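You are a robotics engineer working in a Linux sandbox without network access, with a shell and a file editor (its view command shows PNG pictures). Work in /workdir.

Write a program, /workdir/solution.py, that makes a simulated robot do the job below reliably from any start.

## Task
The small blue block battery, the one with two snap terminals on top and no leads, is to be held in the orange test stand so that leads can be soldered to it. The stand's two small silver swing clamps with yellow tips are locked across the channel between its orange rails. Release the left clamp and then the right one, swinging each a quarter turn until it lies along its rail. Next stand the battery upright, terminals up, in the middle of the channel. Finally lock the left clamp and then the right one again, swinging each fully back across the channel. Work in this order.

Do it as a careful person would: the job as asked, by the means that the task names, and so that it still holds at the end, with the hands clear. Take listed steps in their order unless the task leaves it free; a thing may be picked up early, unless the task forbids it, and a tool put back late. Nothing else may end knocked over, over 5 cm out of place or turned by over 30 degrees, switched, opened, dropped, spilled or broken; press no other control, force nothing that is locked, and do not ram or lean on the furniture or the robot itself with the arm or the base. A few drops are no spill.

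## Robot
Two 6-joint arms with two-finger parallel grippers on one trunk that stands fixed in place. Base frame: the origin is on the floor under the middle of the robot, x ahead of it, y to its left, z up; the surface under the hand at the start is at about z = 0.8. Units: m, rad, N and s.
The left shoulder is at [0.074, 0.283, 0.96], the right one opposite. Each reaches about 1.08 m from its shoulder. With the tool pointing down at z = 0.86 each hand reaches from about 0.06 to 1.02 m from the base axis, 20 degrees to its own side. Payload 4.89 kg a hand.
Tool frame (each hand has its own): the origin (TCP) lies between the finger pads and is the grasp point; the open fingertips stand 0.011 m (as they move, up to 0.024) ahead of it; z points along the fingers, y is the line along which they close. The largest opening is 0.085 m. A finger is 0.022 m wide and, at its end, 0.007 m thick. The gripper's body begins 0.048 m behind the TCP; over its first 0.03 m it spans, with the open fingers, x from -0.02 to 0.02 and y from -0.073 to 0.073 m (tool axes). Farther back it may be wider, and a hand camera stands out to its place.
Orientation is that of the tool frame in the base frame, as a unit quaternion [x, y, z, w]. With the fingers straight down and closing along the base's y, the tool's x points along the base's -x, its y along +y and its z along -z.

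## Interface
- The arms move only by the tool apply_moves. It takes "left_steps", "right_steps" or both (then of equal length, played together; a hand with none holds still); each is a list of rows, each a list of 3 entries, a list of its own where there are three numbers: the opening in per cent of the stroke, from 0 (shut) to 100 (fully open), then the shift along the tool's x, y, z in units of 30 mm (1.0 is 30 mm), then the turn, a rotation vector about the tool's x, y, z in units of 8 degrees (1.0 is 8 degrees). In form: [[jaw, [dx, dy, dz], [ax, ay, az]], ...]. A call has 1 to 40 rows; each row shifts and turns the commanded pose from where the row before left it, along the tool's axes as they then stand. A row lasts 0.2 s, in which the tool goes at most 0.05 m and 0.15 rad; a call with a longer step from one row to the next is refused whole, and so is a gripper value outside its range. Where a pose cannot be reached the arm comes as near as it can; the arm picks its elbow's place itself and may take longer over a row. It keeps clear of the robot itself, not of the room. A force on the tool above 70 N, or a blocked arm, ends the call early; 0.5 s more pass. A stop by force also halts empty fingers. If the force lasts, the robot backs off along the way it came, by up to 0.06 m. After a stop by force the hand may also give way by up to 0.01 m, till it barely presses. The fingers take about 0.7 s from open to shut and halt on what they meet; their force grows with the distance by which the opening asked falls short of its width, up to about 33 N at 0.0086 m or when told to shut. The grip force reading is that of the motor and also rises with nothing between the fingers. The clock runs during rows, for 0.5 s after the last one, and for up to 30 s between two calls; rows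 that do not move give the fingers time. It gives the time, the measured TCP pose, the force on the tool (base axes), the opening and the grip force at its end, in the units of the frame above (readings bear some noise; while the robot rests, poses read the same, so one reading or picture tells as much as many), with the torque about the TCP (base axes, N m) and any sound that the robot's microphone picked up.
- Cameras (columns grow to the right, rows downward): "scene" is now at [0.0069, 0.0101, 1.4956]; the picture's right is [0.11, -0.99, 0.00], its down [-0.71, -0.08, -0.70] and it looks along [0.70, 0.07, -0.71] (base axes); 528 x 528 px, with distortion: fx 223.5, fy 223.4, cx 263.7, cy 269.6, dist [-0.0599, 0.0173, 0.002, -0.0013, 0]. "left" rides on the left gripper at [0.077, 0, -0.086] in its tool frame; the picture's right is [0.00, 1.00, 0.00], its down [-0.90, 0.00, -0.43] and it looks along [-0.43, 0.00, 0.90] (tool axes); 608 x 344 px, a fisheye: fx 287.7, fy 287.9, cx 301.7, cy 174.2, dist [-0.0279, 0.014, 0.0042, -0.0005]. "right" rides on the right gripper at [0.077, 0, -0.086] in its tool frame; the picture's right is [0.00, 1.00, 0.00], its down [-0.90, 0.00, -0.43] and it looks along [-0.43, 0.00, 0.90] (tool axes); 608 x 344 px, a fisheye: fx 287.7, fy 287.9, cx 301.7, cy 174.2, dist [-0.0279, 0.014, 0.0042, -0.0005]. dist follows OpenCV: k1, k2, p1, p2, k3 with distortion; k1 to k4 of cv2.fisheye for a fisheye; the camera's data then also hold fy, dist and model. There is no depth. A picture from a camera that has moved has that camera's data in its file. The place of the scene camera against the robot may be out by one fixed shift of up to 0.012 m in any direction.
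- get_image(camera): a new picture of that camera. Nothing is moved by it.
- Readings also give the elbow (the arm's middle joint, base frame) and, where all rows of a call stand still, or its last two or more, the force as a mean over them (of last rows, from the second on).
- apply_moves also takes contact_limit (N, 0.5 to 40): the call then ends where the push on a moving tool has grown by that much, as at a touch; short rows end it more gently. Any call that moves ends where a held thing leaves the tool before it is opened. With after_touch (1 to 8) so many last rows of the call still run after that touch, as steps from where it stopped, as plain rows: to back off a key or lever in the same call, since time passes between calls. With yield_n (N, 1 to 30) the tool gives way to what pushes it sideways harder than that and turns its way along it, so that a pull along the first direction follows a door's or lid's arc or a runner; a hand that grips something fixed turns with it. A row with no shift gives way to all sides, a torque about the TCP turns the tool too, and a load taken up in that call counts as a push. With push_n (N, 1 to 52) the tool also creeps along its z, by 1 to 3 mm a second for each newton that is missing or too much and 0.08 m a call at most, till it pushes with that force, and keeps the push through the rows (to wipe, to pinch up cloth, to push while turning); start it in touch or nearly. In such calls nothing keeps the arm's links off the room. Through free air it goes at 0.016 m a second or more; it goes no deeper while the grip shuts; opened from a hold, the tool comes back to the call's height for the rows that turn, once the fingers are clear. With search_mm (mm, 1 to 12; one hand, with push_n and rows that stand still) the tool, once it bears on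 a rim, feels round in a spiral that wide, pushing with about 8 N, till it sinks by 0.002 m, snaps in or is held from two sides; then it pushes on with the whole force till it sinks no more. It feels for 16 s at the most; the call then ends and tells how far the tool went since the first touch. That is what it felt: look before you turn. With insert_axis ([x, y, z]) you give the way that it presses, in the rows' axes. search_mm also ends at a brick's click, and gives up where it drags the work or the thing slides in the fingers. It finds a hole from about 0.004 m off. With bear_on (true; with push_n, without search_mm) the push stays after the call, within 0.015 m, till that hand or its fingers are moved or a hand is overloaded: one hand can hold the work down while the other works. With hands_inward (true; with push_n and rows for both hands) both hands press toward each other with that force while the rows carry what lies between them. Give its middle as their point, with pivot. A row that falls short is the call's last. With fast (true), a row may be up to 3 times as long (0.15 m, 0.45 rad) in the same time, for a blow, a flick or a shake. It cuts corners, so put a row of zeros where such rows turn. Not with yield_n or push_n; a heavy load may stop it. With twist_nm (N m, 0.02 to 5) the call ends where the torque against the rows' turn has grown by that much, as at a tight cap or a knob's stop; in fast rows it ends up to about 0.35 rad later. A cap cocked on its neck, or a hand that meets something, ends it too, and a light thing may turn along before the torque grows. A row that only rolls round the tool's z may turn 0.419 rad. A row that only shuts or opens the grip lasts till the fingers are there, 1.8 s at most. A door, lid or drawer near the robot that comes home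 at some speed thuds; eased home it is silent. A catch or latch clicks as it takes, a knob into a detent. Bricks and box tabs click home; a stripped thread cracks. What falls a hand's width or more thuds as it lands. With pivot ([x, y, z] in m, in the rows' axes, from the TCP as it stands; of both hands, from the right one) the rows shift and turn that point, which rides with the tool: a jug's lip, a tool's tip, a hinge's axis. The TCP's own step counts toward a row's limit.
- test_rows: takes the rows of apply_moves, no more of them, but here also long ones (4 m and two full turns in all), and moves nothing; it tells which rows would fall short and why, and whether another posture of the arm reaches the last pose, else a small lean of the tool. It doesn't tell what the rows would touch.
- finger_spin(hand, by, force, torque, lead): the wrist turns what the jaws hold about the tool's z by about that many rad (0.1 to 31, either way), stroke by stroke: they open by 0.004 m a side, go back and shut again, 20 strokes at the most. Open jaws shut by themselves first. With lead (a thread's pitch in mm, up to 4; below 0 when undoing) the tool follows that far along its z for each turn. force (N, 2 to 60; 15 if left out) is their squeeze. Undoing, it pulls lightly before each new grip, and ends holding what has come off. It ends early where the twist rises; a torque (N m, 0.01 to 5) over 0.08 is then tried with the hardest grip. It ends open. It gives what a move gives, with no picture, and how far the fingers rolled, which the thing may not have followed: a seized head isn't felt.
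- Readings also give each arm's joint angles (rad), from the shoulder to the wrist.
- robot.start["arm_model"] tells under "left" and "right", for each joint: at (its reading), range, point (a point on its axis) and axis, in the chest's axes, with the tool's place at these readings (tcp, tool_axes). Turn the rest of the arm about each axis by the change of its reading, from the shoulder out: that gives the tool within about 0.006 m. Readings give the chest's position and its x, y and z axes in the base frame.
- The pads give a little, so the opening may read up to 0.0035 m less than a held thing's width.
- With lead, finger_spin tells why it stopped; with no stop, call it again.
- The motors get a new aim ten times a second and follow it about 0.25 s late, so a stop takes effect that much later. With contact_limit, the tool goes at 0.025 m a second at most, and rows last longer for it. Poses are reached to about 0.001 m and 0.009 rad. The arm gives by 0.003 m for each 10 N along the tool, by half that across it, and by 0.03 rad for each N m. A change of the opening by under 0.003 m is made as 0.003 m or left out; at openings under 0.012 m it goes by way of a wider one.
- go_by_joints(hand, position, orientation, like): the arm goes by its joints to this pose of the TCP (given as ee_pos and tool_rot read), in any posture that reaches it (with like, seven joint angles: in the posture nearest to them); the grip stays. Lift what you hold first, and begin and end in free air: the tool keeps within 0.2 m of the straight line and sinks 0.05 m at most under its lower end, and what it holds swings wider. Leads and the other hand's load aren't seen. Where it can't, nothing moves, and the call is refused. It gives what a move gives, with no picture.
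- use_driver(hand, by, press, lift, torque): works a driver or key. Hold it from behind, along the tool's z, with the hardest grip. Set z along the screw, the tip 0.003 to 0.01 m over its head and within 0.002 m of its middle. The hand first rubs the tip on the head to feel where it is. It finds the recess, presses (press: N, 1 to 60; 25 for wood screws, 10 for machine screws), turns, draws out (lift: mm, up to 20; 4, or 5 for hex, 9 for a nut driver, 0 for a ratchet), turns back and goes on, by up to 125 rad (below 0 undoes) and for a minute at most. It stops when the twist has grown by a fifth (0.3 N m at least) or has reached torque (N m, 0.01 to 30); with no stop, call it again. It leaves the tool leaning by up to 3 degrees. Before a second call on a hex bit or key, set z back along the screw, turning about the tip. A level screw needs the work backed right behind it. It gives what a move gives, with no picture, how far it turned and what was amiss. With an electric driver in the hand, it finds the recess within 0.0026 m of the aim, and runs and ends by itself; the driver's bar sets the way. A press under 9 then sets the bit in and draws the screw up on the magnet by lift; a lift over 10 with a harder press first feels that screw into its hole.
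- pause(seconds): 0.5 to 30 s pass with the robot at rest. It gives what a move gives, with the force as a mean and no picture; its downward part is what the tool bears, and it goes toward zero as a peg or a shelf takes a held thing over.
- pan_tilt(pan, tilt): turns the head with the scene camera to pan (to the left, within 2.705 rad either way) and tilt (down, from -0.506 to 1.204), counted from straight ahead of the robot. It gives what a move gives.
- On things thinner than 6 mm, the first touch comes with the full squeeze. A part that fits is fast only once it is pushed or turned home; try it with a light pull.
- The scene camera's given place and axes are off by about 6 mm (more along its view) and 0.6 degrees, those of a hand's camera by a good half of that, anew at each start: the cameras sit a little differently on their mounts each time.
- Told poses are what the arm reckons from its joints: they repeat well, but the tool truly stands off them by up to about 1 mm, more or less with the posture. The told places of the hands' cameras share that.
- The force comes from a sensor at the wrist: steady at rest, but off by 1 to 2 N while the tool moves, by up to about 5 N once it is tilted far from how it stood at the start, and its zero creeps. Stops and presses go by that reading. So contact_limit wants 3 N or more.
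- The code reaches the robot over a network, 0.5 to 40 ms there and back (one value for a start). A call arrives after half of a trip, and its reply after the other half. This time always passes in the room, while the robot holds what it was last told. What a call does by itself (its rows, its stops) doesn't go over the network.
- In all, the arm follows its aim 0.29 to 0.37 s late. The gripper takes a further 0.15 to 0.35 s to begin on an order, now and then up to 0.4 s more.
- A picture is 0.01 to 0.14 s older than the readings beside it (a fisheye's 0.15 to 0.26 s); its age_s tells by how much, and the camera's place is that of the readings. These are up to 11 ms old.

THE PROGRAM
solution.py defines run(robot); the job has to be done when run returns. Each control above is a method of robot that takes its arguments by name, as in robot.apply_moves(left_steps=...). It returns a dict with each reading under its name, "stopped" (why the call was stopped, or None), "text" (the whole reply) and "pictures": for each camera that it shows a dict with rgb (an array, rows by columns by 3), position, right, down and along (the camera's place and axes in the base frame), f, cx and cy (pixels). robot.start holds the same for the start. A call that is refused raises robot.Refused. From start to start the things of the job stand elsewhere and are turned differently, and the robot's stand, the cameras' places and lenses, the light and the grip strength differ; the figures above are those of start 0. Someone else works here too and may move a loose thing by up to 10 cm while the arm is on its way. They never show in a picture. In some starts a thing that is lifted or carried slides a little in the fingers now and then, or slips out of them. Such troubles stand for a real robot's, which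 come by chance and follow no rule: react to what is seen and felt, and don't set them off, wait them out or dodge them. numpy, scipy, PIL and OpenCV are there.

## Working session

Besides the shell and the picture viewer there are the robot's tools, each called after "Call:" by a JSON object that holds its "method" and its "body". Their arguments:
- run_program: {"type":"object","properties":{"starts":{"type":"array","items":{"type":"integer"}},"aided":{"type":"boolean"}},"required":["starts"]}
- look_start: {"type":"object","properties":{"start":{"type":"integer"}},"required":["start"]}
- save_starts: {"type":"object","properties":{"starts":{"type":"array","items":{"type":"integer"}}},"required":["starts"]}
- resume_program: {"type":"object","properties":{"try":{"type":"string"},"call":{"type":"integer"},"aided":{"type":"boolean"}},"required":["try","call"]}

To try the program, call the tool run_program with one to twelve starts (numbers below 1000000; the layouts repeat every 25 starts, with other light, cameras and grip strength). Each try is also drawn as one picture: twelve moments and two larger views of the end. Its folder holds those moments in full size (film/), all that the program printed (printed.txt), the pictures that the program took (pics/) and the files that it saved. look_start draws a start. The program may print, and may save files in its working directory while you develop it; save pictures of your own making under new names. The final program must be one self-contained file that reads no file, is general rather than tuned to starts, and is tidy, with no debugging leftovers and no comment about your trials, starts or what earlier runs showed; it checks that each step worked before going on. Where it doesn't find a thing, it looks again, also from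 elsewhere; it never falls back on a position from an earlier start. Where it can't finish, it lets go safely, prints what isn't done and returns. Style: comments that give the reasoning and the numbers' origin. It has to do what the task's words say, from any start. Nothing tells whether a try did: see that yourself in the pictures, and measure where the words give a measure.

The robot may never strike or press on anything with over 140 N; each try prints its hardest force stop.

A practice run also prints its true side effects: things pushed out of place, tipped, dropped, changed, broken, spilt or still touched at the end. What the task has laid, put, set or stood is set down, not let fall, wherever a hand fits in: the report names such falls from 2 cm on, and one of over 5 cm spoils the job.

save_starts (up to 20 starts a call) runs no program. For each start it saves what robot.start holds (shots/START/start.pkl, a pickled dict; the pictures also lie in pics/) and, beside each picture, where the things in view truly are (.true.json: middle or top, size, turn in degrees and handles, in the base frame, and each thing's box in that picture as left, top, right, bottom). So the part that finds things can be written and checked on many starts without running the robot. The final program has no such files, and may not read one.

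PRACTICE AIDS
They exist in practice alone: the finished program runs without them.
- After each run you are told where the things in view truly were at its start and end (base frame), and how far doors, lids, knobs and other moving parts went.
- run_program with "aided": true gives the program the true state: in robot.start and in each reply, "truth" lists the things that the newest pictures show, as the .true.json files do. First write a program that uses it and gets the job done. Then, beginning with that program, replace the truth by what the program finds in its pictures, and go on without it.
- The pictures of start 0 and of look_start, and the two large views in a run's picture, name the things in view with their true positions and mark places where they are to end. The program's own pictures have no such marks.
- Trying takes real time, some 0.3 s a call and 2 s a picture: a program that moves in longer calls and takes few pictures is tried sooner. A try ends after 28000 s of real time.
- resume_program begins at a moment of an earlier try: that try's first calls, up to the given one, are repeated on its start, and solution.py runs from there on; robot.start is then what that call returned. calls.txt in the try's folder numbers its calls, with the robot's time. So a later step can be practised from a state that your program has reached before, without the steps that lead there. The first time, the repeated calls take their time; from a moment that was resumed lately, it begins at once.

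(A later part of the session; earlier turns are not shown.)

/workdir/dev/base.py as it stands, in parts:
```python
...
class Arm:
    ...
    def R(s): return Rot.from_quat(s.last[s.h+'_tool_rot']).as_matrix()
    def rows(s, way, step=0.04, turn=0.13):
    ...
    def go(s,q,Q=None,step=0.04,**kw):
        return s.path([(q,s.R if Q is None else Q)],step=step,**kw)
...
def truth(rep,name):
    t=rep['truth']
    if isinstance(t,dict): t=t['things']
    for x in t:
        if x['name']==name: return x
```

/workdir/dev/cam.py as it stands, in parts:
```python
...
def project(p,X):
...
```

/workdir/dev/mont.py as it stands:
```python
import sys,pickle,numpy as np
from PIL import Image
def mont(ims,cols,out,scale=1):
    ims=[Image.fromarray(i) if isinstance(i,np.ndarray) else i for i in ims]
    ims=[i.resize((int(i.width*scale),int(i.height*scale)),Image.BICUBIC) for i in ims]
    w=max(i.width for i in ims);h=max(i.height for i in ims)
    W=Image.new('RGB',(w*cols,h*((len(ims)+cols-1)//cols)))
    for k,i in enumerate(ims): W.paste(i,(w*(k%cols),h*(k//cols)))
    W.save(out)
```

Call:
{"method": "run_program", "body": {"starts": [3,11,21,22,13,9], "aided": true}}

```text
start 3: the program ran to its end; ended at 136 s after 83 calls; force stops 0; side effects: none; picture: runs/009_start3/film.png
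truly, at the start (base frame, m): left stand clamp middle [0.411, -1.17, 0.848], turned to 90.0 degrees (shut 0.0, open 90.0); right stand clamp middle [0.368, -1.191, 0.848], turned to 90.0 degrees (shut 0.0, open 90.0); block battery middle [0.156, -0.795, 0.824], turned -13.0 degrees; test stand channel top [0.39, -1.18, 0.84], turned 180.0 degrees; first motor bell middle [0.108, -1.044, 0.815], turned to -0.0 degrees (shut 0.0, open 360.0); second propeller washer middle [0.035, -1.024, 0.813], turned -162.0 degrees; motor lead middle [0.132, -1.049, 0.809]; tester power key middle [0.336, -0.997, 0.823], slid to -0.0 (shut 0.0, open 0.002); motor lead middle [0.129, -1.054, 0.812]; motor lead middle [0.12, -1.058, 0.814]; first brushless motor middle [0.11, -1.063, 0.817], turned -175.0 degrees; second motor bell middle [0.043, -1.048, 0.815], turned to -0.5 degrees (shut 0.0, open 360.0); third propeller nut middle [-0.017, -1.013, 0.813], turned -175.0 degrees; third propeller washer middle [-0.016, -1.021, 0.813], turned -173.0 degrees; second brushless motor middle [0.05, -1.067, 0.816], turned -161.0 degrees; third motor phase a bullet plug middle [-0.035, -1.0, 0.803], turned -8.0 degrees
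truly, at the end (base frame, m): left stand clamp middle [0.411, -1.17, 0.848], turned to 90.0 degrees (shut 0.0, open 90.0); right stand clamp middle [0.368, -1.191, 0.848], turned to 90.0 degrees (shut 0.0, open 90.0); block battery middle [0.39, -1.18, 0.864], turned -90.0 degrees; test stand channel top [0.39, -1.18, 0.84], turned 180.0 degrees; tachometer power key middle [0.366, -1.14, 0.834], slid to -0.0 (shut 0.0, open 0.002); supply lead socket middle [0.338, -1.082, 0.804], turned -90.0 degrees; insulation offcut middle [0.295, -1.11, 0.802], turned -70.0 degrees; supply lead middle [0.492, -1.107, 0.805]; supply lead middle [0.505, -1.101, 0.805]; voltage knob middle [0.587, -1.193, 0.864], turned to 0.0 degrees (shut 0.0, open 240.0); insulation offcut middle [0.28, -1.08, 0.802], turned -160.0 degrees; throttle knob middle [0.372, -1.017, 0.829], turned to 0.0 degrees (shut 0.0, open 240.0); servo tester middle [0.36, -1.01, 0.815], turned 180.0 degrees; bench power supply middle [0.609, -1.292, 0.876], turned 180.0 degrees; tester power key middle [0.336, -0.997, 0.823], slid to -0.0 (shut 0.0, open 0.002); mobile phone middle [0.203, -1.304, 0.804], turned 14.0 degrees
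truly, parts that move: left stand clamp turns from 0 (shut) to 90 (open) degrees: 90 at the start, -0 to 90 on the way, 90 at the end; right stand clamp turns from 0 (shut) to 90 (open) degrees: 90 at the start, -0 to 90 on the way, 90 at the end; first motor bell turns from 0 (shut) to 360 (open) degrees: -0 at the start, -0 to -0 on the way, -0 at the end; tester power key slides from 0 (shut) to 2 (open) mm: -0 at the start, -0 to -0 on the way, -0 at the end; second motor bell turns from 0 (shut) to 360 (open) degrees: -0.5 at the start, -0.5 to -0.5 on the way, -0.5 at the end; tachometer power key slides from 0 (shut) to 2 (open) mm: -0 at the start, -0 to -0 on the way, -0 at the end; throttle knob turns from 0 (shut) to 240 (open) degrees: 0 at the start, 0 to 0 on the way, 0 at the end; servo horn turns from -60 (shut) to 60 (open) degrees: -31 at the start, -31 to -31 on the way, -31 at the end
swing right 0 True 13.0
swing right 0 True 12.9
bat {'name': 'block battery', 'centre': [0.156, -0.795, 0.824], 'size': [0.026, 0.018, 0.048], 'yaw': -13.0, 'tilt': 0, 'foot_top_z': [0.8, 0.848]}
bat [0.156, -0.795, 0.824] -13.0
bat [0.156, -0.795, 0.824] -13.0
bat [0.156, -0.795, 0.824] -13.0
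held0 70.7 0.0175 27.9 (array([-0., -0., 23.]), 0, [0.156, -0.795, 0.824]) []
held1 73.4 0.0175 27.9 (array([ 1.,  0., 23.]), 1, [0.155, -0.795, 0.909]) []
held2 78.9 0.0175 27.7 (array([ 1., -0., 23.]), 0, [0.391, -1.178, 0.909]) []
held3 81.5 0.0175 28.0 (array([ 1.,  0., 25.]), 0, [0.39, -1.18, 0.868]) []
STOP stopped in row 15 (right hand): the force on the tool changed by as much as was asked; the commanded pose now lies on the row's line, as far along as the tool got
down [-0.3 -0.9  1.9] [-0.1, 0.2, 0.2]
{'name': 'block battery', 'centre': [0.39, -1.18, 0.864], 'size': [0.026, 0.018, 0.048], 'yaw': -90.0, 'tilt': 0, 'foot_top_z': [0.84, 0.888]}
swing right 0 True 11.7
swing right 0 True 12.6
{'name': 'block battery', 'centre': [0.39, -1.18, 0.864], 'size': [0.026, 0.018, 0.048], 'yaw': -90.0, 'tilt': 0, 'foot_top_z': [0.84, 0.888]}

start 11: the program ran to its end; ended at 133 s after 83 calls; force stops 0; side effects: none; picture: runs/009_start11/film.png
truly, at the start (base frame, m): left stand clamp middle [0.669, 0.011, 0.848], turned to 90.0 degrees (shut 0.0, open 90.0); right stand clamp middle [0.691, -0.032, 0.848], turned to 90.0 degrees (shut 0.0, open 90.0); block battery middle [0.215, -0.028, 0.824], turned -128.0 degrees; test stand channel top [0.68, -0.01, 0.84], turned -90.0 degrees; servo horn middle [0.501, 0.176, 0.84], turned to -31.0 degrees (shut -60.0, open 60.0); voltage knob middle [0.693, 0.188, 0.864], turned to 0.0 degrees (shut 0.0, open 240.0); servo middle [0.495, 0.17, 0.819], turned -90.0 degrees; supply power key middle [0.698, 0.247, 0.876], slid to -0.0 (shut 0.0, open 0.002); supply lead middle [0.601, 0.106, 0.805]; servo lead middle [0.503, 0.096, 0.801]; supply lead middle [0.607, 0.093, 0.805]; supply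 output key middle [0.698, 0.247, 0.845], slid to -0.0 (shut 0.0, open 0.002); motor lead middle [0.558, -0.28, 0.814]; motor lead middle [0.554, -0.271, 0.812]; first motor bell middle [0.543, -0.291, 0.815], turned to -0.0 degrees (shut 0.0, open 360.0); first brushless motor middle [0.563, -0.29, 0.817], turned -85.0 degrees
truly, at the end (base frame, m): left stand clamp middle [0.669, 0.011, 0.848], turned to 90.0 degrees (shut 0.0, open 90.0); right stand clamp middle [0.691, -0.032, 0.848], turned to 90.0 degrees (shut 0.0, open 90.0); block battery middle [0.681, -0.01, 0.864], turned 180.0 degrees; test stand channel top [0.68, -0.01, 0.84], turned -90.0 degrees; tachometer power key middle [0.64, -0.034, 0.834], slid to -0.0 (shut 0.0, open 0.002); supply lead socket middle [0.582, -0.062, 0.804], turned 0.0 degrees; insulation offcut middle [0.61, -0.105, 0.802], turned 20.0 degrees; supply lead middle [0.607, 0.093, 0.805]; supply lead middle [0.601, 0.106, 0.805]; voltage knob middle [0.693, 0.188, 0.864], turned to 0.0 degrees (shut 0.0, open 240.0); insulation offcut middle [0.58, -0.12, 0.802], turned -70.0 degrees; throttle knob middle [0.516, -0.027, 0.829], turned to 0.0 degrees (shut 0.0, open 240.0); servo tester middle [0.51, -0.04, 0.815], turned -90.0 degrees; bench power supply middle [0.792, 0.21, 0.876], turned -90.0 degrees; tester power key middle [0.497, -0.064, 0.823], slid to -0.0 (shut 0.0, open 0.002); mobile phone middle [0.804, -0.196, 0.804], turned 104.0 degrees
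truly, parts that move: left stand clamp turns from 0 (shut) to 90 (open) degrees: 90 at the start, -0 to 90 on the way, 90 at the end; right stand clamp turns from 0 (shut) to 90 (open) degrees: 90 at the start, -0 to 90 on the way, 90 at the end; servo horn turns from -60 (shut) to 60 (open) degrees: -31 at the start, -31 to -31 on the way, -31 at the end; voltage knob turns from 0 (shut) to 240 (open) degrees: 0 at the start, 0 to 0 on the way, 0 at the end; supply power key slides from 0 (shut) to 2 (open) mm: -0 at the start, -0 to -0 on the way, -0 at the end; supply output key slides from 0 (shut) to 2 (open) mm: -0 at the start, -0 to -0 on the way, -0 at the end; first motor bell turns from 0 (shut) to 360 (open) degrees: -0 at the start, -0 to -0 on the way, -0 at the end; tester power key slides from 0 (shut) to 2 (open) mm: -0 at the start, -0 to -0 on the way, -0 at the end
swing right 0 True 12.5
swing right 0 True 12.9
bat {'name': 'block battery', 'centre': [0.215, -0.028, 0.824], 'size': [0.026, 0.018, 0.048], 'yaw': -128.0, 'tilt': 0, 'foot_top_z': [0.8, 0.848]}
bat [0.215, -0.028, 0.824] -128.0
bat [0.215, -0.028, 0.824] -128.0
bat [0.215, -0.028, 0.824] -128.0
held0 66.0 0.0175 39.3 (array([-0.,  0., 22.]), 0, [0.215, -0.028, 0.824]) []
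held1 68.7 0.0175 39.8 (array([-0., -0., 22.]), 0, [0.215, -0.028, 0.91]) []
held2 74.3 0.0175 39.6 (array([-1.,  0., 22.]), 0, [0.681, -0.012, 0.909]) []
held3 76.8 0.0175 39.6 (array([-0., -0., 22.]), 0, [0.681, -0.01, 0.871]) []
STOP stopped in row 19 (right hand): the force on the tool changed by as much as was asked; the commanded pose now lies on the row's line, as far along as the tool got
down [ 0.7  0.1 -0.7] [0.1, -0.6, 0.9]
{'name': 'block battery', 'centre': [0.681, -0.01, 0.864], 'size': [0.026, 0.018, 0.048], 'yaw': 180.0, 'tilt': 0, 'foot_top_z': [0.84, 0.888]}
swing right 0 True 12.2
swing right 0 True 11.9
{'name': 'block battery', 'centre': [0.681, -0.01, 0.864], 'size': [0.026, 0.018, 0.048], 'yaw': 180.0, 'tilt': 0, 'foot_top_z': [0.84, 0.888]}

start 21: the program ran to its end; ended at 137 s after 83 calls; force stops 0; side effects: none; picture: runs/009_start21/film.png
truly, at the start (base frame, m): left stand clamp middle [0.748, 0.976, 0.848], turned to 90.0 degrees (shut 0.0, open 90.0); right stand clamp middle [0.793, 0.961, 0.848], turned to 90.0 degrees (shut 0.0, open 90.0); block battery middle [0.706, 0.564, 0.824], turned 94.0 degrees; test stand channel top [0.771, 0.969, 0.84], turned -45.0 degrees
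truly, at the end (base frame, m): left stand clamp middle [0.748, 0.976, 0.848], turned to 90.0 degrees (shut 0.0, open 90.0); right stand clamp middle [0.793, 0.961, 0.848], turned to 90.0 degrees (shut 0.0, open 90.0); block battery middle [0.773, 0.97, 0.864], turned 45.0 degrees; test stand channel top [0.771, 0.969, 0.84], turned -45.0 degrees; tachometer power key middle [0.759, 0.923, 0.834], slid to -0.0 (shut 0.0, open 0.002); supply lead socket middle [0.738, 0.863, 0.804], turned 45.0 degrees; insulation offcut middle [0.788, 0.852, 0.802], turned 65.0 degrees; supply lead middle [0.646, 0.99, 0.805]; supply lead middle [0.633, 0.995, 0.805]; throttle knob middle [0.667, 0.841, 0.829], turned to 0.0 degrees (shut 0.0, open 240.0); insulation offcut middle [0.778, 0.82, 0.802], turned -25.0 degrees; voltage knob middle [0.64, 1.118, 0.864], turned to 0.0 degrees (shut 0.0, open 240.0); servo tester middle [0.672, 0.827, 0.815], turned -45.0 degrees; tester power key middle [0.68, 0.801, 0.823], slid to -0.0 (shut 0.0, open 0.002); servo plug middle [0.606, 0.865, 0.801], turned -135.0 degrees; bench power supply middle [0.694, 1.203, 0.876], turned -45.0 degrees
truly, parts that move: left stand clamp turns from 0 (shut) to 90 (open) degrees: 90 at the start, -0 to 90 on the way, 90 at the end; right stand clamp turns from 0 (shut) to 90 (open) degrees: 90 at the start, 12 to 90 on the way, 90 at the end; tachometer power key slides from 0 (shut) to 2 (open) mm: -0 at the start, -0 to -0 on the way, -0 at the end; throttle knob turns from 0 (shut) to 240 (open) degrees: 0 at the start, 0 to 0 on the way, 0 at the end; tester power key slides from 0 (shut) to 2 (open) mm: -0 at the start, -0 to -0 on the way, -0 at the end; voltage knob turns from 0 (shut) to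 240 (open) degrees: 0 at the start, 0 to 0 on the way, 0 at the end; first motor bell turns from 0 (shut) to 360 (open) degrees: -0 at the start, -0 to -0 on the way, -0 at the end; second motor bell turns from 0 (shut) to 360 (open) degrees: -0.5 at the start, -0.5 to -0.5 on the way, -0.5 at the end
swing left 3 True 12.7
swing left 6 True 15.5
bat {'name': 'block battery', 'centre': [0.706, 0.564, 0.824], 'size': [0.026, 0.018, 0.048], 'yaw': 94.0, 'tilt': 0, 'foot_top_z': [0.8, 0.848]}
bat [0.706, 0.564, 0.824] 94.0
bat [0.706, 0.564, 0.824] 94.0
bat [0.706, 0.564, 0.824] 94.0
held0 70.2 0.0176 30.6 (array([ 0., -0., 23.]), 0, [0.706, 0.564, 0.824]) []
held1 72.9 0.0176 29.8 (array([-0., -0., 22.]), 1, [0.706, 0.565, 0.91]) []
held2 78.0 0.0176 30.2 (array([-1., -1., 23.]), 0, [0.771, 0.969, 0.909]) []
held3 80.6 0.0176 29.5 (array([-1., -1., 23.]), 0, [0.773, 0.97, 0.871]) []
STOP stopped in row 20 (left hand): the force on the tool changed by as much as was asked; the commanded pose now lies on the row's line, as far along as the tool got
down [ 1.   0.5 -0.2] [-0.1, 0.3, 0.5]
{'name': 'block battery', 'centre': [0.773, 0.97, 0.864], 'size': [0.026, 0.018, 0.048], 'yaw': 45.0, 'tilt': 0, 'foot_top_z': [0.84, 0.888]}
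swing left 3 True 12.7
swing left 12 True 11.8
{'name': 'block battery', 'centre': [0.773, 0.97, 0.864], 'size': [0.026, 0.018, 0.048], 'yaw': 45.0, 'tilt': 0, 'foot_top_z': [0.84, 0.888]}

start 22: the program ran to its end; ended at 130 s after 83 calls; force stops 0; side effects: none; picture: runs/009_start22/film.png
truly, at the start (base frame, m): left stand clamp middle [0.869, 0.111, 0.848], turned to 90.0 degrees (shut 0.0, open 90.0); right stand clamp middle [0.891, 0.068, 0.848], turned to 90.0 degrees (shut 0.0, open 90.0); block battery middle [0.442, 0.095, 0.824], turned 136.0 degrees; test stand channel top [0.88, 0.09, 0.84], turned -90.0 degrees; servo horn middle [0.701, 0.276, 0.84], turned to -31.0 degrees (shut -60.0, open 60.0); servo middle [0.695, 0.27, 0.819], turned -90.0 degrees; servo lead middle [0.703, 0.196, 0.801]; first motor bell middle [0.743, -0.191, 0.815], turned to -0.0 degrees (shut 0.0, open 360.0); second motor bell middle [0.748, -0.256, 0.815], turned to -0.5 degrees (shut 0.0, open 360.0); third motor bell middle [0.741, -0.314, 0.815], turned to -0.0 degrees (shut 0.0, open 360.0); second brushless motor middle [0.767, -0.25, 0.816], turned -71.0 degrees; first brushless motor middle [0.763, -0.19, 0.817], turned -85.0 degrees; motor lead middle [0.749, -0.168, 0.809]; third brushless motor middle [0.76, -0.312, 0.816], turned -85.0 degrees; throttle knob middle [0.717, 0.073, 0.829], turned to 0.0 degrees (shut 0.0, open 240.0); fourth motor bell middle [0.751, -0.354, 0.814], turned to 0.1 degrees (shut 0.0, open 360.0)
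truly, at the end (base frame, m): left stand clamp middle [0.869, 0.111, 0.848], turned to 90.0 degrees (shut 0.0, open 90.0); right stand clamp middle [0.891, 0.068, 0.848], turned to 90.0 degrees (shut 0.0, open 90.0); block battery middle [0.88, 0.09, 0.864], turned 180.0 degrees; test stand channel top [0.88, 0.09, 0.84], turned -90.0 degrees; tachometer power key middle [0.84, 0.066, 0.834], slid to -0.0 (shut 0.0, open 0.002); supply lead socket middle [0.782, 0.038, 0.804], turned 0.0 degrees; insulation offcut middle [0.81, -0.005, 0.802], turned 20.0 degrees; supply lead middle [0.807, 0.193, 0.805]; supply lead middle [0.801, 0.206, 0.805]; voltage knob middle [0.893, 0.288, 0.864], turned to 0.0 degrees (shut 0.0, open 240.0); throttle knob middle [0.717, 0.073, 0.829], turned to 0.0 degrees (shut 0.0, open 240.0); insulation offcut middle [0.78, -0.02, 0.802], turned -70.0 degrees; servo tester middle [0.71, 0.06, 0.815], turned -90.0 degrees; tester power key middle [0.697, 0.036, 0.823], slid to -0.0 (shut 0.0, open 0.002); bench power supply middle [0.992, 0.31, 0.876], turned -90.0 degrees; servo plug middle [0.69, 0.133, 0.801], turned 180.0 degrees
truly, parts that move: left stand clamp turns from 0 (shut) to 90 (open) degrees: 90 at the start, -0 to 90 on the way, 90 at the end; right stand clamp turns from 0 (shut) to 90 (open) degrees: 90 at the start, -0 to 90 on the way, 90 at the end; servo horn turns from -60 (shut) to 60 (open) degrees: -31 at the start, -31 to -31 on the way, -31 at the end; first motor bell turns from 0 (shut) to 360 (open) degrees: -0 at the start, -0 to -0 on the way, -0 at the end; second motor bell turns from 0 (shut) to 360 (open) degrees: -0.5 at the start, -0.5 to -0.5 on the way, -0.5 at the end; third motor bell turns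 from 0 (shut) to 360 (open) degrees: -0 at the start, -0 to -0 on the way, -0 at the end; throttle knob turns from 0 (shut) to 240 (open) degrees: 0 at the start, 0 to 0 on the way, 0 at the end; fourth motor bell turns from 0 (shut) to 360 (open) degrees: 0.1 at the start, 0.1 to 0.1 on the way, 0.1 at the end
swing left 0 True 13.1
swing left 6 True 12.2
bat {'name': 'block battery', 'centre': [0.442, 0.095, 0.824], 'size': [0.026, 0.018, 0.048], 'yaw': 136.0, 'tilt': 0, 'foot_top_z': [0.8, 0.848]}
bat [0.442, 0.095, 0.824] 136.0
bat [0.442, 0.095, 0.824] 136.0
bat [0.442, 0.095, 0.824] 136.0
held0 65.8 0.0176 39.8 (array([ 0.,  0., 23.]), 0, [0.442, 0.095, 0.824]) []
held1 68.5 0.0176 39.7 (array([ 0., -1., 23.]), 0, [0.441, 0.095, 0.91]) []
held2 73.8 0.0176 39.9 (array([-0., -0., 23.]), 0, [0.88, 0.091, 0.909]) []
held3 76.3 0.0176 40.2 (array([ 0.,  0., 22.]), 0, [0.88, 0.09, 0.871]) []
STOP stopped in row 18 (left hand): the force on the tool changed by as much as was asked; the commanded pose now lies on the row's line, as far along as the tool got
down [ 0.5 -0.2 -0.3] [-0.1, 0.4, 1.3]
{'name': 'block battery', 'centre': [0.88, 0.09, 0.864], 'size': [0.026, 0.018, 0.048], 'yaw': 180.0, 'tilt': 0, 'foot_top_z': [0.84, 0.888]}
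swing left 0 True 12.4
swing left 12 True 12.3
{'name': 'block battery', 'centre': [0.88, 0.09, 0.864], 'size': [0.026, 0.018, 0.048], 'yaw': 180.0, 'tilt': 0, 'foot_top_z': [0.84, 0.888]}

start 13: the program ran to its end; ended at 133 s after 83 calls; force stops 0; side effects: none; picture: runs/009_start13/film.png
truly, at the start (base frame, m): left stand clamp middle [0.769, 0.111, 0.848], turned to 90.0 degrees (shut 0.0, open 90.0); block battery middle [0.521, 0.175, 0.824], turned -26.0 degrees; test stand channel top [0.78, 0.09, 0.84], turned -90.0 degrees; servo horn middle [0.601, 0.276, 0.84], turned to -31.0 degrees (shut -60.0, open 60.0); servo middle [0.595, 0.27, 0.819], turned -90.0 degrees; servo lead middle [0.603, 0.196, 0.801]; servo plug middle [0.59, 0.133, 0.801], turned 180.0 degrees; supply lead middle [0.701, 0.206, 0.805]; supply power key middle [0.798, 0.347, 0.876], slid to -0.0 (shut 0.0, open 0.002); supply lead middle [0.707, 0.193, 0.805]; voltage knob middle [0.793, 0.288, 0.864], turned to 0.0 degrees (shut 0.0, open 240.0); throttle knob middle [0.617, 0.073, 0.829], turned to 0.0 degrees (shut 0.0, open 240.0); first motor bell middle [0.643, -0.191, 0.815], turned to -0.0 degrees (shut 0.0, open 360.0); supply output key middle [0.798, 0.347, 0.845], slid to -0.0 (shut 0.0, open 0.002); first brushless motor middle [0.663, -0.19, 0.817], turned -85.0 degrees; second motor bell middle [0.648, -0.256, 0.815], turned to -0.5 degrees (shut 0.0, open 360.0)
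truly, at the end (base frame, m): left stand clamp middle [0.769, 0.111, 0.848], turned to 90.0 degrees (shut 0.0, open 90.0); right stand clamp middle [0.791, 0.068, 0.848], turned to 90.0 degrees (shut 0.0, open 90.0); block battery middle [0.78, 0.09, 0.864], turned 0.0 degrees; test stand channel top [0.78, 0.09, 0.84], turned -90.0 degrees; tachometer power key middle [0.74, 0.066, 0.834], slid to -0.0 (shut 0.0, open 0.002); supply lead socket middle [0.682, 0.038, 0.804], turned 0.0 degrees; insulation offcut middle [0.71, -0.005, 0.802], turned 20.0 degrees; supply lead middle [0.707, 0.193, 0.805]; supply lead middle [0.701, 0.206, 0.805]; voltage knob middle [0.793, 0.288, 0.864], turned to 0.0 degrees (shut 0.0, open 240.0); insulation offcut middle [0.68, -0.02, 0.802], turned -70.0 degrees; throttle knob middle [0.617, 0.073, 0.829], turned to 0.0 degrees (shut 0.0, open 240.0); servo tester middle [0.61, 0.06, 0.815], turned -90.0 degrees; bench power supply middle [0.892, 0.31, 0.876], turned -90.0 degrees; tester power key middle [0.597, 0.036, 0.823], slid to -0.0 (shut 0.0, open 0.002); mobile phone middle [0.904, -0.096, 0.804], turned 104.0 degrees
truly, parts that move: left stand clamp turns from 0 (shut) to 90 (open) degrees: 90 at the start, -0 to 90 on the way, 90 at the end; servo horn turns from -60 (shut) to 60 (open) degrees: -31 at the start, -31 to -31 on the way, -31 at the end; supply power key slides from 0 (shut) to 2 (open) mm: -0 at the start, -0 to -0 on the way, -0 at the end; voltage knob turns from 0 (shut) to 240 (open) degrees: 0 at the start, 0 to 0 on the way, 0 at the end; throttle knob turns from 0 (shut) to 240 (open) degrees: 0 at the start, 0 to 0 on the way, 0 at the end; first motor bell turns from 0 (shut) to 360 (open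) degrees: -0 at the start, -0 to -0 on the way, -0 at the end; supply output key slides from 0 (shut) to 2 (open) mm: -0 at the start, -0 to -0 on the way, -0 at the end; second motor bell turns from 0 (shut) to 360 (open) degrees: -0.5 at the start, -0.5 to -0.5 on the way, -0.5 at the end
swing left 0 True 13.2
swing left 0 True 13.4
bat {'name': 'block battery', 'centre': [0.521, 0.175, 0.824], 'size': [0.026, 0.018, 0.048], 'yaw': -26.0, 'tilt': 0, 'foot_top_z': [0.8, 0.848]}
bat [0.521, 0.175, 0.824] -26.0
bat [0.521, 0.175, 0.824] -26.0
bat [0.521, 0.175, 0.824] -26.0
held0 68.8 0.0176 24.2 (array([ 1.,  0., 23.]), 0, [0.521, 0.176, 0.824]) []
held1 71.5 0.0176 23.1 (array([ 0., -0., 23.]), 1, [0.521, 0.175, 0.909]) []
held2 75.4 0.0176 23.5 (array([-0., -0., 23.]), 1, [0.78, 0.089, 0.909]) []
held3 78.0 0.0176 23.6 (array([ 0., -0., 22.]), 0, [0.78, 0.09, 0.871]) []
STOP stopped in row 18 (left hand): the force on the tool changed by as much as was asked; the commanded pose now lies on the row's line, as far along as the tool got
down [0.1 0.  0.3] [0.2, -0.1, 1.1]
{'name': 'block battery', 'centre': [0.78, 0.09, 0.864], 'size': [0.026, 0.018, 0.048], 'yaw': 0.0, 'tilt': 0, 'foot_top_z': [0.84, 0.888]}
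swing left 0 True 11.8
swing left 0 True 12.5
{'name': 'block battery', 'centre': [0.78, 0.09, 0.864], 'size': [0.026, 0.018, 0.048], 'yaw': 0.0, 'tilt': 0, 'foot_top_z': [0.84, 0.888]}

start 9: the program ran to its end; ended at 99 s after 86 calls; force stops 0; side effects: none; picture: runs/009_start9/film.png
truly, at the start (base frame, m): left stand clamp middle [0.719, -0.238, 0.848], turned to 90.0 degrees (shut 0.0, open 90.0); right stand clamp middle [0.741, -0.282, 0.848], turned to 90.0 degrees (shut 0.0, open 90.0); block battery middle [0.268, -0.395, 0.824], turned 116.0 degrees; test stand channel top [0.73, -0.26, 0.84], turned -90.0 degrees; tester power key middle [0.547, -0.314, 0.823], slid to -0.0 (shut 0.0, open 0.002); motor lead middle [0.604, -0.521, 0.812]; motor lead middle [0.599, -0.518, 0.809]; first motor bell middle [0.593, -0.541, 0.815], turned to -0.0 degrees (shut 0.0, open 360.0); throttle knob middle [0.567, -0.277, 0.829], turned to 0.0 degrees (shut 0.0, open 240.0); motor lead middle [0.608, -0.53, 0.814]; first brushless motor middle [0.613, -0.54, 0.817], turned -85.0 degrees; servo tester middle [0.56, -0.29, 0.815], turned -90.0 degrees; supply lead socket middle [0.632, -0.311, 0.804], turned 0.0 degrees; second motor bell middle [0.598, -0.606, 0.815], turned to -0.5 degrees (shut 0.0, open 360.0); second brushless motor middle [0.617, -0.6, 0.816], turned -71.0 degrees; servo horn middle [0.551, -0.074, 0.84], turned to -31.0 degrees (shut -60.0, open 60.0)
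truly, at the end (base frame, m): left stand clamp middle [0.709, -0.228, 0.848], turned to -0.0 degrees (shut 0.0, open 90.0); right stand clamp middle [0.751, -0.292, 0.848], turned to -0.0 degrees (shut 0.0, open 90.0); block battery middle [0.268, -0.395, 0.824], turned 116.0 degrees; test stand channel top [0.73, -0.26, 0.84], turned -90.0 degrees; tester power key middle [0.547, -0.314, 0.823], slid to -0.0 (shut 0.0, open 0.002); servo tester middle [0.56, -0.29, 0.815], turned -90.0 degrees; throttle knob middle [0.567, -0.277, 0.829], turned to 0.0 degrees (shut 0.0, open 240.0); servo plug middle [0.54, -0.217, 0.801], turned 180.0 degrees; first motor phase a bullet plug middle [0.597, -0.462, 0.803], turned -47.0 degrees; first motor phase b bullet plug middle [0.607, -0.467, 0.803], turned -42.0 degrees; motor lead middle [0.599, -0.518, 0.809]; first motor bell middle [0.593, -0.541, 0.815], turned to -0.0 degrees (shut 0.0, open 360.0); motor lead middle [0.604, -0.521, 0.812]; insulation offcut middle [0.63, -0.37, 0.802], turned -70.0 degrees; first brushless motor middle [0.613, -0.54, 0.817], turned -85.0 degrees; supply lead socket middle [0.632, -0.311, 0.804], turned 0.0 degrees
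truly, parts that move: left stand clamp turns from 0 (shut) to 90 (open) degrees: 90 at the start, -0 to 90 on the way, -0 at the end; right stand clamp turns from 0 (shut) to 90 (open) degrees: 90 at the start, -0 to 90 on the way, -0 at the end; tester power key slides from 0 (shut) to 2 (open) mm: -0 at the start, -0 to -0 on the way, -0 at the end; first motor bell turns from 0 (shut) to 360 (open) degrees: -0 at the start, -0 to -0 on the way, -0 at the end; throttle knob turns from 0 (shut) to 240 (open) degrees: 0 at the start, 0 to 0 on the way, 0 at the end; second motor bell turns from 0 (shut) to 360 (open) degrees: -0.5 at the start, -0.5 to -0.5 on the way, -0.5 at the end; servo horn turns from -60 (shut) to 60 (open) degrees: -31 at the start, -31 to -31 on the way, -31 at the end; tachometer power key slides from 0 (shut) to 2 (open) mm: -0 at the start, -0 to -0 on the way, -0 at the end
swing right 0 True 12.3
swing right 0 True 13.4
bat {'name': 'block battery', 'centre': [0.268, -0.395, 0.824], 'size': [0.026, 0.018, 0.048], 'yaw': 116.0, 'tilt': 0, 'foot_top_z': [0.8, 0.848]}
bat [0.268, -0.395, 0.824] 116.0
bat [0.268, -0.395, 0.824] 116.0
bat [0.268, -0.395, 0.824] 116.0
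held0 66.2 0.0 29.1 (array([ 0., -0., 61.]), 0, [0.268, -0.395, 0.824]) []
held1 68.5 0.0 29.4 (array([ -0.,   0., 108.]), 0, [0.268, -0.395, 0.824]) []
bat {'name': 'block battery', 'centre': [0.268, -0.395, 0.824], 'size': [0.026, 0.018, 0.048], 'yaw': 116.0, 'tilt': 0, 'foot_top_z': [0.8, 0.848]}
bat [0.268, -0.395, 0.824] 116.0
bat [0.268, -0.395, 0.824] 116.0
bat [0.268, -0.395, 0.824] 116.0
held0 81.7 0.0 27.8 (array([-0., -0., 67.]), 0, [0.268, -0.395, 0.824]) []
held1 83.9 0.0 27.9 (array([ -0.,  -0., 107.]), 0, [0.268, -0.395, 0.824]) []
bat {'name': 'block battery', 'centre': [0.268, -0.395, 0.824], 'size': [0.026, 0.018, 0.048], 'yaw': 116.0, 'tilt': 0, 'foot_top_z': [0.8, 0.848]}
bat [0.268, -0.395, 0.824] 116.0
bat [0.268, -0.395, 0.824] 116.0
bat [0.268, -0.395, 0.824] 116.0
held0 97.1 0.0 29.3 (array([-0.,  0., 66.]), 0, [0.268, -0.395, 0.824]) []
held1 99.4 0.0 29.4 (array([  0.,   0., 108.]), 0, [0.268, -0.395, 0.824]) []
```

```bash
cd /workdir; cat runs/009_start9/calls.txt | sed -n '44,56p' | cut -c1-250; cd dev; python3 -c "
from mont import *
L=pickle.load(open('../runs/009_start9/log.pkl','rb'))
for l in L[6:13]: print(l['tag'],l['tcp'],np.round(l['R'][:,0],2))
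M=pickle.load(open('../runs/009_start21/log.pkl','rb'))
mont([L[8]['pic']['rgb'],L[10]['pic']['rgb'],M[5]['pic']['rgb'],Image.open('../runs/009_start9/film.png').resize((608,400))],2,'/tmp/m.png')
"; ls ../runs/009_start9/film
```

```text
44 65.2 s apply_moves
45 65.2 s get_image
46 66.2 s pause
47 66.2 s get_image
48 67.4 s apply_moves
49 68.5 s pause
50 68.5 s get_image
51 71.1 s apply_moves
52 72.1 s pause
53 72.1 s get_image
54 74.7 s apply_moves
55 75.7 s pause
56 75.8 s get_image
scene [ 0.7297 -0.2301  0.9384] [ 0. -1. -0.]
bfar [ 0.2756 -0.3923  1.0074] [-0.99 -0.12 -0.  ]
bnear [ 0.2817 -0.4248  0.9135] [-0.44  0.9   0.  ]
above [ 0.2682 -0.3945  0.8918] [-0.44  0.9  -0.  ]
around [ 0.2684 -0.3946  0.8853] [-0.44  0.9  -0.  ]
shut [ 0.2686 -0.3947  0.8853] [-0.44  0.9  -0.  ]
held0 [ 0.2685 -0.3947  0.8853] [-0.44  0.9  -0.  ]
00_0s.png
01_12s.png
02_18s.png
03_32s.png
04_38s.png
05_50s.png
06_52s.png
07_65s.png
08_71s.png
09_83s.png
10_90s.png
11_99s.png
```

View /tmp/m.png

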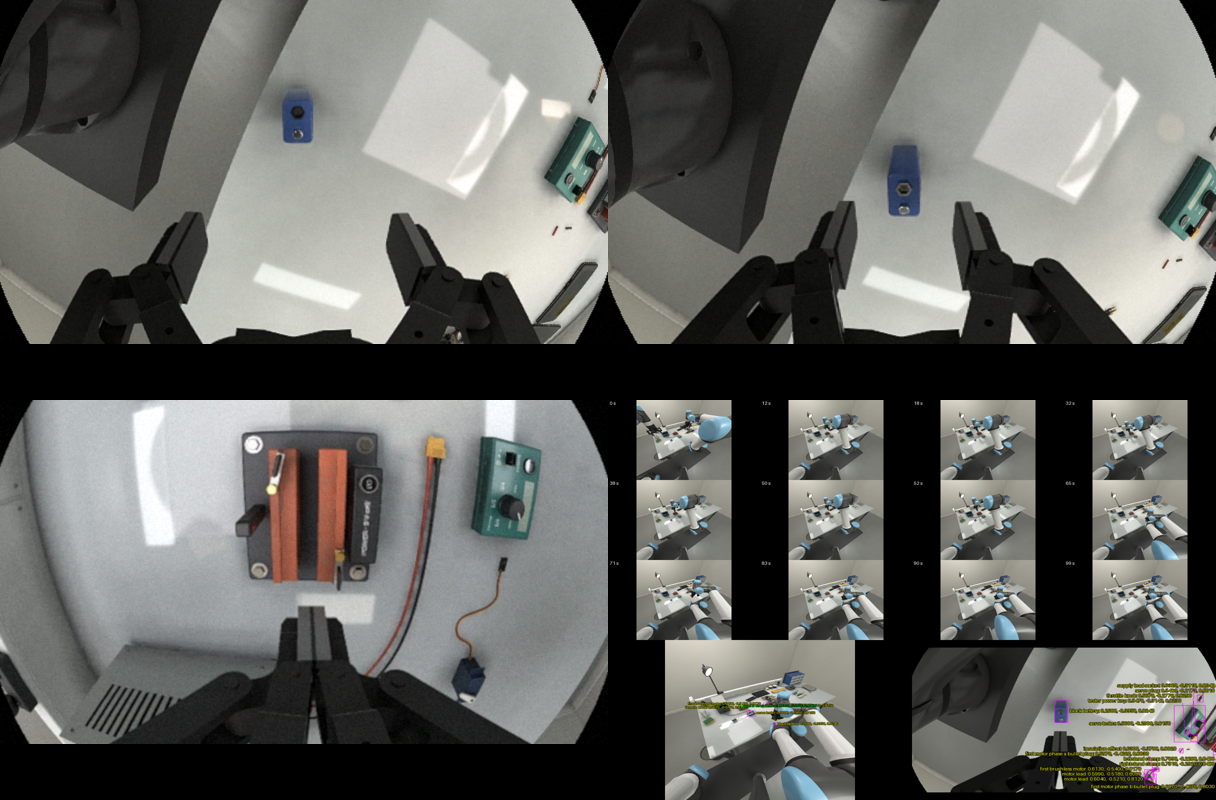

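```bash
cd /workdir; sed -n '20,34p' runs/009_start21/calls.txt | tr '\n' ';'; cat dev/base.py > solution.py; cat >> solution.py <<'E'
def run(robot):
    a=Arm(robot,'left'); a.jaw=0
    S=Rot.from_euler('z',np.pi/4).as_matrix(); c=np.array([.771,.969,.84])
    p0=a.p; R=a.R
    for k in range(1,6):
        r=robot.apply_moves(left_steps=[[0,list(R.T@S@[.0005,0,0]/.03),[0,0,0]]]*4); a.last=r
        t=truth(robot.get_image(camera='left'),'right stand clamp')
        print(np.round(S.T@(a.p+.024*a.R[:,2]-c)*1000,1),np.round(S.T@r['left_ft_force'],1),t and t['now'])
    a.go(a.p+S@[-.01,0,0]); a.go(a.p+[0,0,.1])
    r=robot.test_rows(left_steps=a.rows([(np.array([.3,.5,.9]),R),(np.array([.2,.5,.85]),R)],1,1)); print(r)
    r=robot.test_rows(left_steps=a.rows([(np.array([.5,.5,.9]),R)],1,1)); print(r)
E
```

```text
20 36.4 s apply_moves;21 37.5 s pause;22 37.5 s get_image;23 38.6 s apply_moves;24 39.5 s apply_moves;25 41.3 s apply_moves;26 45.4 s apply_moves;27 48.5 s apply_moves;28 50.5 s apply_moves;29 51.6 s apply_moves;30 52.6 s pause;31 52.7 s get_image;32 52.8 s get_image;33 56.9 s apply_moves;34 57.9 s pause;
```

Call:
{"method": "resume_program", "body": {"try": "009_start21", "call": 26, "aided": true}}

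```text
start 21: the program ran to its end; ended at 55 s after 14 calls; force stops 0; side effects: none; picture: runs/010_start21/film.png
truly, at the start (base frame, m): left stand clamp middle [0.748, 0.976, 0.848], turned to 90.0 degrees (shut 0.0, open 90.0); right stand clamp middle [0.793, 0.961, 0.848], turned to 90.0 degrees (shut 0.0, open 90.0); block battery middle [0.706, 0.564, 0.824], turned 94.0 degrees; test stand channel top [0.771, 0.969, 0.84], turned -45.0 degrees
truly, at the end (base frame, m): right stand clamp middle [0.808, 0.96, 0.848], turned to 6.5 degrees (shut 0.0, open 90.0); block battery middle [0.706, 0.564, 0.824], turned 94.0 degrees; tachometer power key middle [0.759, 0.923, 0.834], slid to -0.0 (shut 0.0, open 0.002); insulation offcut middle [0.788, 0.852, 0.802], turned 65.0 degrees; supply lead socket middle [0.738, 0.863, 0.804], turned 45.0 degrees; insulation offcut middle [0.778, 0.82, 0.802], turned -25.0 degrees; throttle knob middle [0.667, 0.841, 0.829], turned to 0.0 degrees (shut 0.0, open 240.0); supply lead middle [0.646, 0.99, 0.805]; servo tester middle [0.672, 0.827, 0.815], turned -45.0 degrees; tester power key middle [0.68, 0.801, 0.823], slid to -0.0 (shut 0.0, open 0.002); supply lead middle [0.633, 0.995, 0.805]; mobile phone middle [0.99, 0.925, 0.804], turned 149.0 degrees; first motor phase b bullet plug middle [0.83, 0.736, 0.803], turned 3.0 degrees; servo plug middle [0.606, 0.865, 0.801], turned -135.0 degrees; first motor phase a bullet plug middle [0.82, 0.732, 0.803], turned -2.0 degrees; servo lead middle [0.57, 0.919, 0.801]
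truly, parts that move: left stand clamp turns from 0 (shut) to 90 (open) degrees: 90 at the start, -0 to 90 on the way, -0 at the end; right stand clamp turns from 0 (shut) to 90 (open) degrees: 90 at the start, 2.7 to 90 on the way, 6.5 at the end; tachometer power key slides from 0 (shut) to 2 (open) mm: -0 at the start, -0 to -0 on the way, -0 at the end; throttle knob turns from 0 (shut) to 240 (open) degrees: 0 at the start, 0 to 0 on the way, 0 at the end; tester power key slides from 0 (shut) to 2 (open) mm: -0 at the start, -0 to -0 on the way, -0 at the end
0.741, 0.969, 0.844], 'now': -0.0, 'shut_open': [0.0, 90.0]}, {'name': 'right stand clamp', 'centre': [0.808, 0.96, 0.848], 'handles': [[0.811, 0.956, 0.853]], 'moves': 'turns', 'axis': [0.0, 0.0, -1.0], 'pivot': [0.801, 0.969, 0.844], 'now': 6.5, 'shut_open': [0.0, 90.0]}, {'name': 'block battery', 'centre': [0.706, 0.564, 0.824], 'size': [0.026, 0.018, 0.048], 'yaw': 94.0, 'tilt': 0, 'foot_top_z': [0.8, 0.848]}, {'name': 'test stand channel', 'top': [0.771, 0.969, 0.84], 'size': [0.092, 0.036], 'yaw': -45.0}, {'name': 'tachometer power key', 'centre': [0.759, 0.923, 0.834], 'handles': [[0.759, 0.923, 0.835]], 'moves': 'slides', 'axis': [0.0, 0.0, -1.0], 'now': -0.0, 'shut_open': [0.0, 0.002]}, {'name': 'insulation offcut', 'centre': [0.788, 0.852, 0.802], 'size': [0.014, 0.003, 0.003], 'yaw': 65.0, 'tilt': 0, 'foot_top_z': [0.8, 0.803]}, {'name': 'supply lead socket', 'centre': [0.738, 0.863, 0.804], 'size': [0.016, 0.008, 0.021], 'yaw': 45.0, 'tilt': 90, 'foot_top_z': [0.8, 0.808]}, {'name': 'insulation offcut', 'centre': [0.778, 0.82, 0.802], 'size': [0.014, 0.003, 0.003], 'yaw': -25.0, 'tilt': 0, 'foot_top_z': [0.8, 0.803]}, {'name': 'throttle knob', 'centre': [0.667, 0.841, 0.829], 'handles': [[0.667,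 0.841, 0.832]], 'moves': 'turns', 'axis': [0.0, 0.0, -1.0], 'pivot': [0.667, 0.841, 0.821], 'now': 0.0, 'shut_open': [0.0, 240.0]}, {'name': 'supply lead', 'centre': [0.646, 0.99, 0.805], 'corners': [[0.626, 1.119, 0.822], [0.606, 1.09, 0.816], [0.733, 0.873, 0.804], [0.733, 0.873, 0.804]], 'top_z': 0.822}, {'name': 'servo tester', 'centre': [0.672, 0.827, 0.815], 'size': [0.082, 0.056, 0.031], 'yaw': -45.0, 'tilt': 0, 'foot_top_z': [0.8, 0.831]}, {'name': 'tester power key', 'centre': [0.68, 0.801, 0.823], 'handles': [[0.68, 0.801, 0.824]], 'moves': 'slides', 'axis': [0.0, 0.0, -1.0], 'now': -0.0, 'shut_open': [0.0, 0.002]}, {'name': 'supply lead', 'centre': [0.633, 0.995, 0.805], 'corners': [[0.61, 1.135, 0.822], [0.588, 1.102, 0.815], [0.728, 0.868, 0.804], [0.728, 0.868, 0.804]], 'top_z': 0.822}, {'name': 'mobile phone', 'centre': [0.99, 0.925, 0.804], 'size': [0.152, 0.075, 0.009], 'yaw': 149.0, 'tilt': 0, 'foot_top_z': [0.8, 0.809]}, {'name': 'first motor phase b bullet plug', 'centre': [0.83, 0.736, 0.803], 'size': [0.006, 0.005, 0.02], 'yaw': 3.0, 'tilt': 90, 'foot_top_z': [0.8, 0.805]}, {'name': 'servo plug', 'centre': [0.606, 0.865, 0.801], 'size': [0.008, 0.003, 0.014], 'yaw': -135.0, 'tilt': 90, 'foot_top_z': [0.8, 0.803]}], 'pictures': {}}
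```

```bash
cd /workdir; sed "s/'truth'.*//" runs/010_start21/printed.txt | cut -c1-900
```

```text
[  3.4 -40.6  10.1] [-1.5 -0.4  3.1] 18.7
[  5.  -40.7  10.3] [-1.8 -0.5  2.8] 15.7
[  7.4 -39.9  10.2] [-2.1  0.4  4.5] 11.7
[  8.9 -40.3  10.5] [-2.2 -0.2  4.9] 7.8
[ 11.5 -40.4  10.4] [-1.7 -0.7  4.2] 2.7
{'stopped': None, 'text': "left hand would fall short: row 2 (row 2: the arm would meet the robot's body; short by 0.071 m and 0.0 rad; no clear posture reaches the last pose from here; it does with the tool turned by [0.192, 0.192, 0.035] rad about the base axes)", 'left hand would fall short': "row 2 (row 2: the arm would meet the robot's body; short by 0.071 m and 0.0 rad; no clear posture reaches the last pose from here; it does with the tool turned by [0.192, 0.192, 0.035] rad about the base axes)", 
{'stopped': None, 'text': 'every row is in reach', 'every row is in reach': '', 
```

```bash
cd /workdir/dev; cat > data.py <<'E'
import pickle,json,glob,numpy as np
def shots():
    for s in sorted(int(x.split('/')[-1]) for x in glob.glob('/workdir/shots/*')):
        d=pickle.load(open(f'/workdir/shots/{s}/start.pkl','rb'))
        T={t['name']:t for c in ['scene','left','right'] for t in json.load(open(f'/workdir/shots/{s}/pics/000_{c}.true.json'))['things']}
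        yield s,d,T
def logs(pat='00[89]*'):
    for f in sorted(glob.glob(f'/workdir/runs/{pat}/log.pkl')):
        yield f.split('/')[-2],pickle.load(open(f,'rb'))
E
cat > t5.py <<'E'
from data import *; from cam import *; from mont import *
def bal(rgb):
    x=rgb.astype(np.float32); s=x[::4,::4].reshape(-1,3); m=s.mean(1); s=s[(m>np.median(m))&(s.max(1)<250)]
    return x/np.median(s,0)
ims=[]
for s,d,T in shots():
    p=d['pictures']['scene']; b=bal(p['rgb'])
    uv=project(p,T['block battery']['centre'])[0].round().astype(int); w=project(p,T['test stand channel']['top'])[0].round().astype(int)
    B=b[uv[1]-12:uv[1]+12,uv[0]-12:uv[0]+12]; O=b[w[1]-20:w[1]+20,w[0]-20:w[0]+20]
    k=np.argsort((B[...,2]-B[...,0]).ravel())[-15:]; j=np.argsort((O[...,0]-O[...,2]).ravel())[-40:]
    print(s,np.round(B.reshape(-1,3)[k].mean(0),2),np.round(O.reshape(-1,3)[j].mean(0),2),end=' | ' if s%2==0 else '\n')
    ims+=[cv2.resize(np.clip(x*180,0,255).astype(np.uint8),(120,120),interpolation=cv2.INTER_NEAREST) for x in (B,O)]
mont(ims,10,'/tmp/m.png')
E
python3 t5.py
```

```text
0 [0.4  0.48 0.71] [0.92 0.59 0.5 ] | 1 [0.33 0.42 0.65] [0.93 0.59 0.49]
2 [0.32 0.4  0.63] [0.94 0.61 0.53] | 3 [0.24 0.33 0.54] [1.06 1.01 0.98]
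4 [0.42 0.48 0.63] [0.95 0.62 0.53] | 5 [0.37 0.45 0.69] [0.94 0.6  0.53]
6 [0.42 0.51 0.75] [1.09 0.68 0.57] | 7 [0.49 0.57 0.8 ] [0.92 0.6  0.51]
8 [0.26 0.33 0.54] [0.77 0.48 0.41] | 9 [0.31 0.38 0.56] [0.94 0.57 0.48]
10 [0.38 0.47 0.7 ] [1.05 0.66 0.55] | 11 [0.52 0.6  0.85] [1.1  0.67 0.56]
12 [0.37 0.47 0.73] [1.25 0.82 0.68] | 13 [0.51 0.58 0.8 ] [1.01 0.65 0.56]
14 [0.51 0.58 0.78] [0.91 0.59 0.5 ] | 15 [0.44 0.49 0.67] [0.96 0.64 0.55]
16 [0.39 0.47 0.72] [0.88 0.53 0.43] | 17 [0.47 0.55 0.8 ] [1.1  0.7  0.59]
18 [0.35 0.46 0.73] [0.77 0.42 0.32] | 19 [0.44 0.51 0.73] [0.96 0.63 0.54]
20 [0.4  0.48 0.67] [0.69 0.41 0.33] | 21 [0.38 0.47 0.72] [0.17 0.17 0.17]
22 [0.36 0.45 0.69] [0.91 0.54 0.44] | 23 [0.43 0.55 0.82] [1.06 0.65 0.53]
24 [0.42 0.5  0.72] [0.73 0.44 0.36] | 
```

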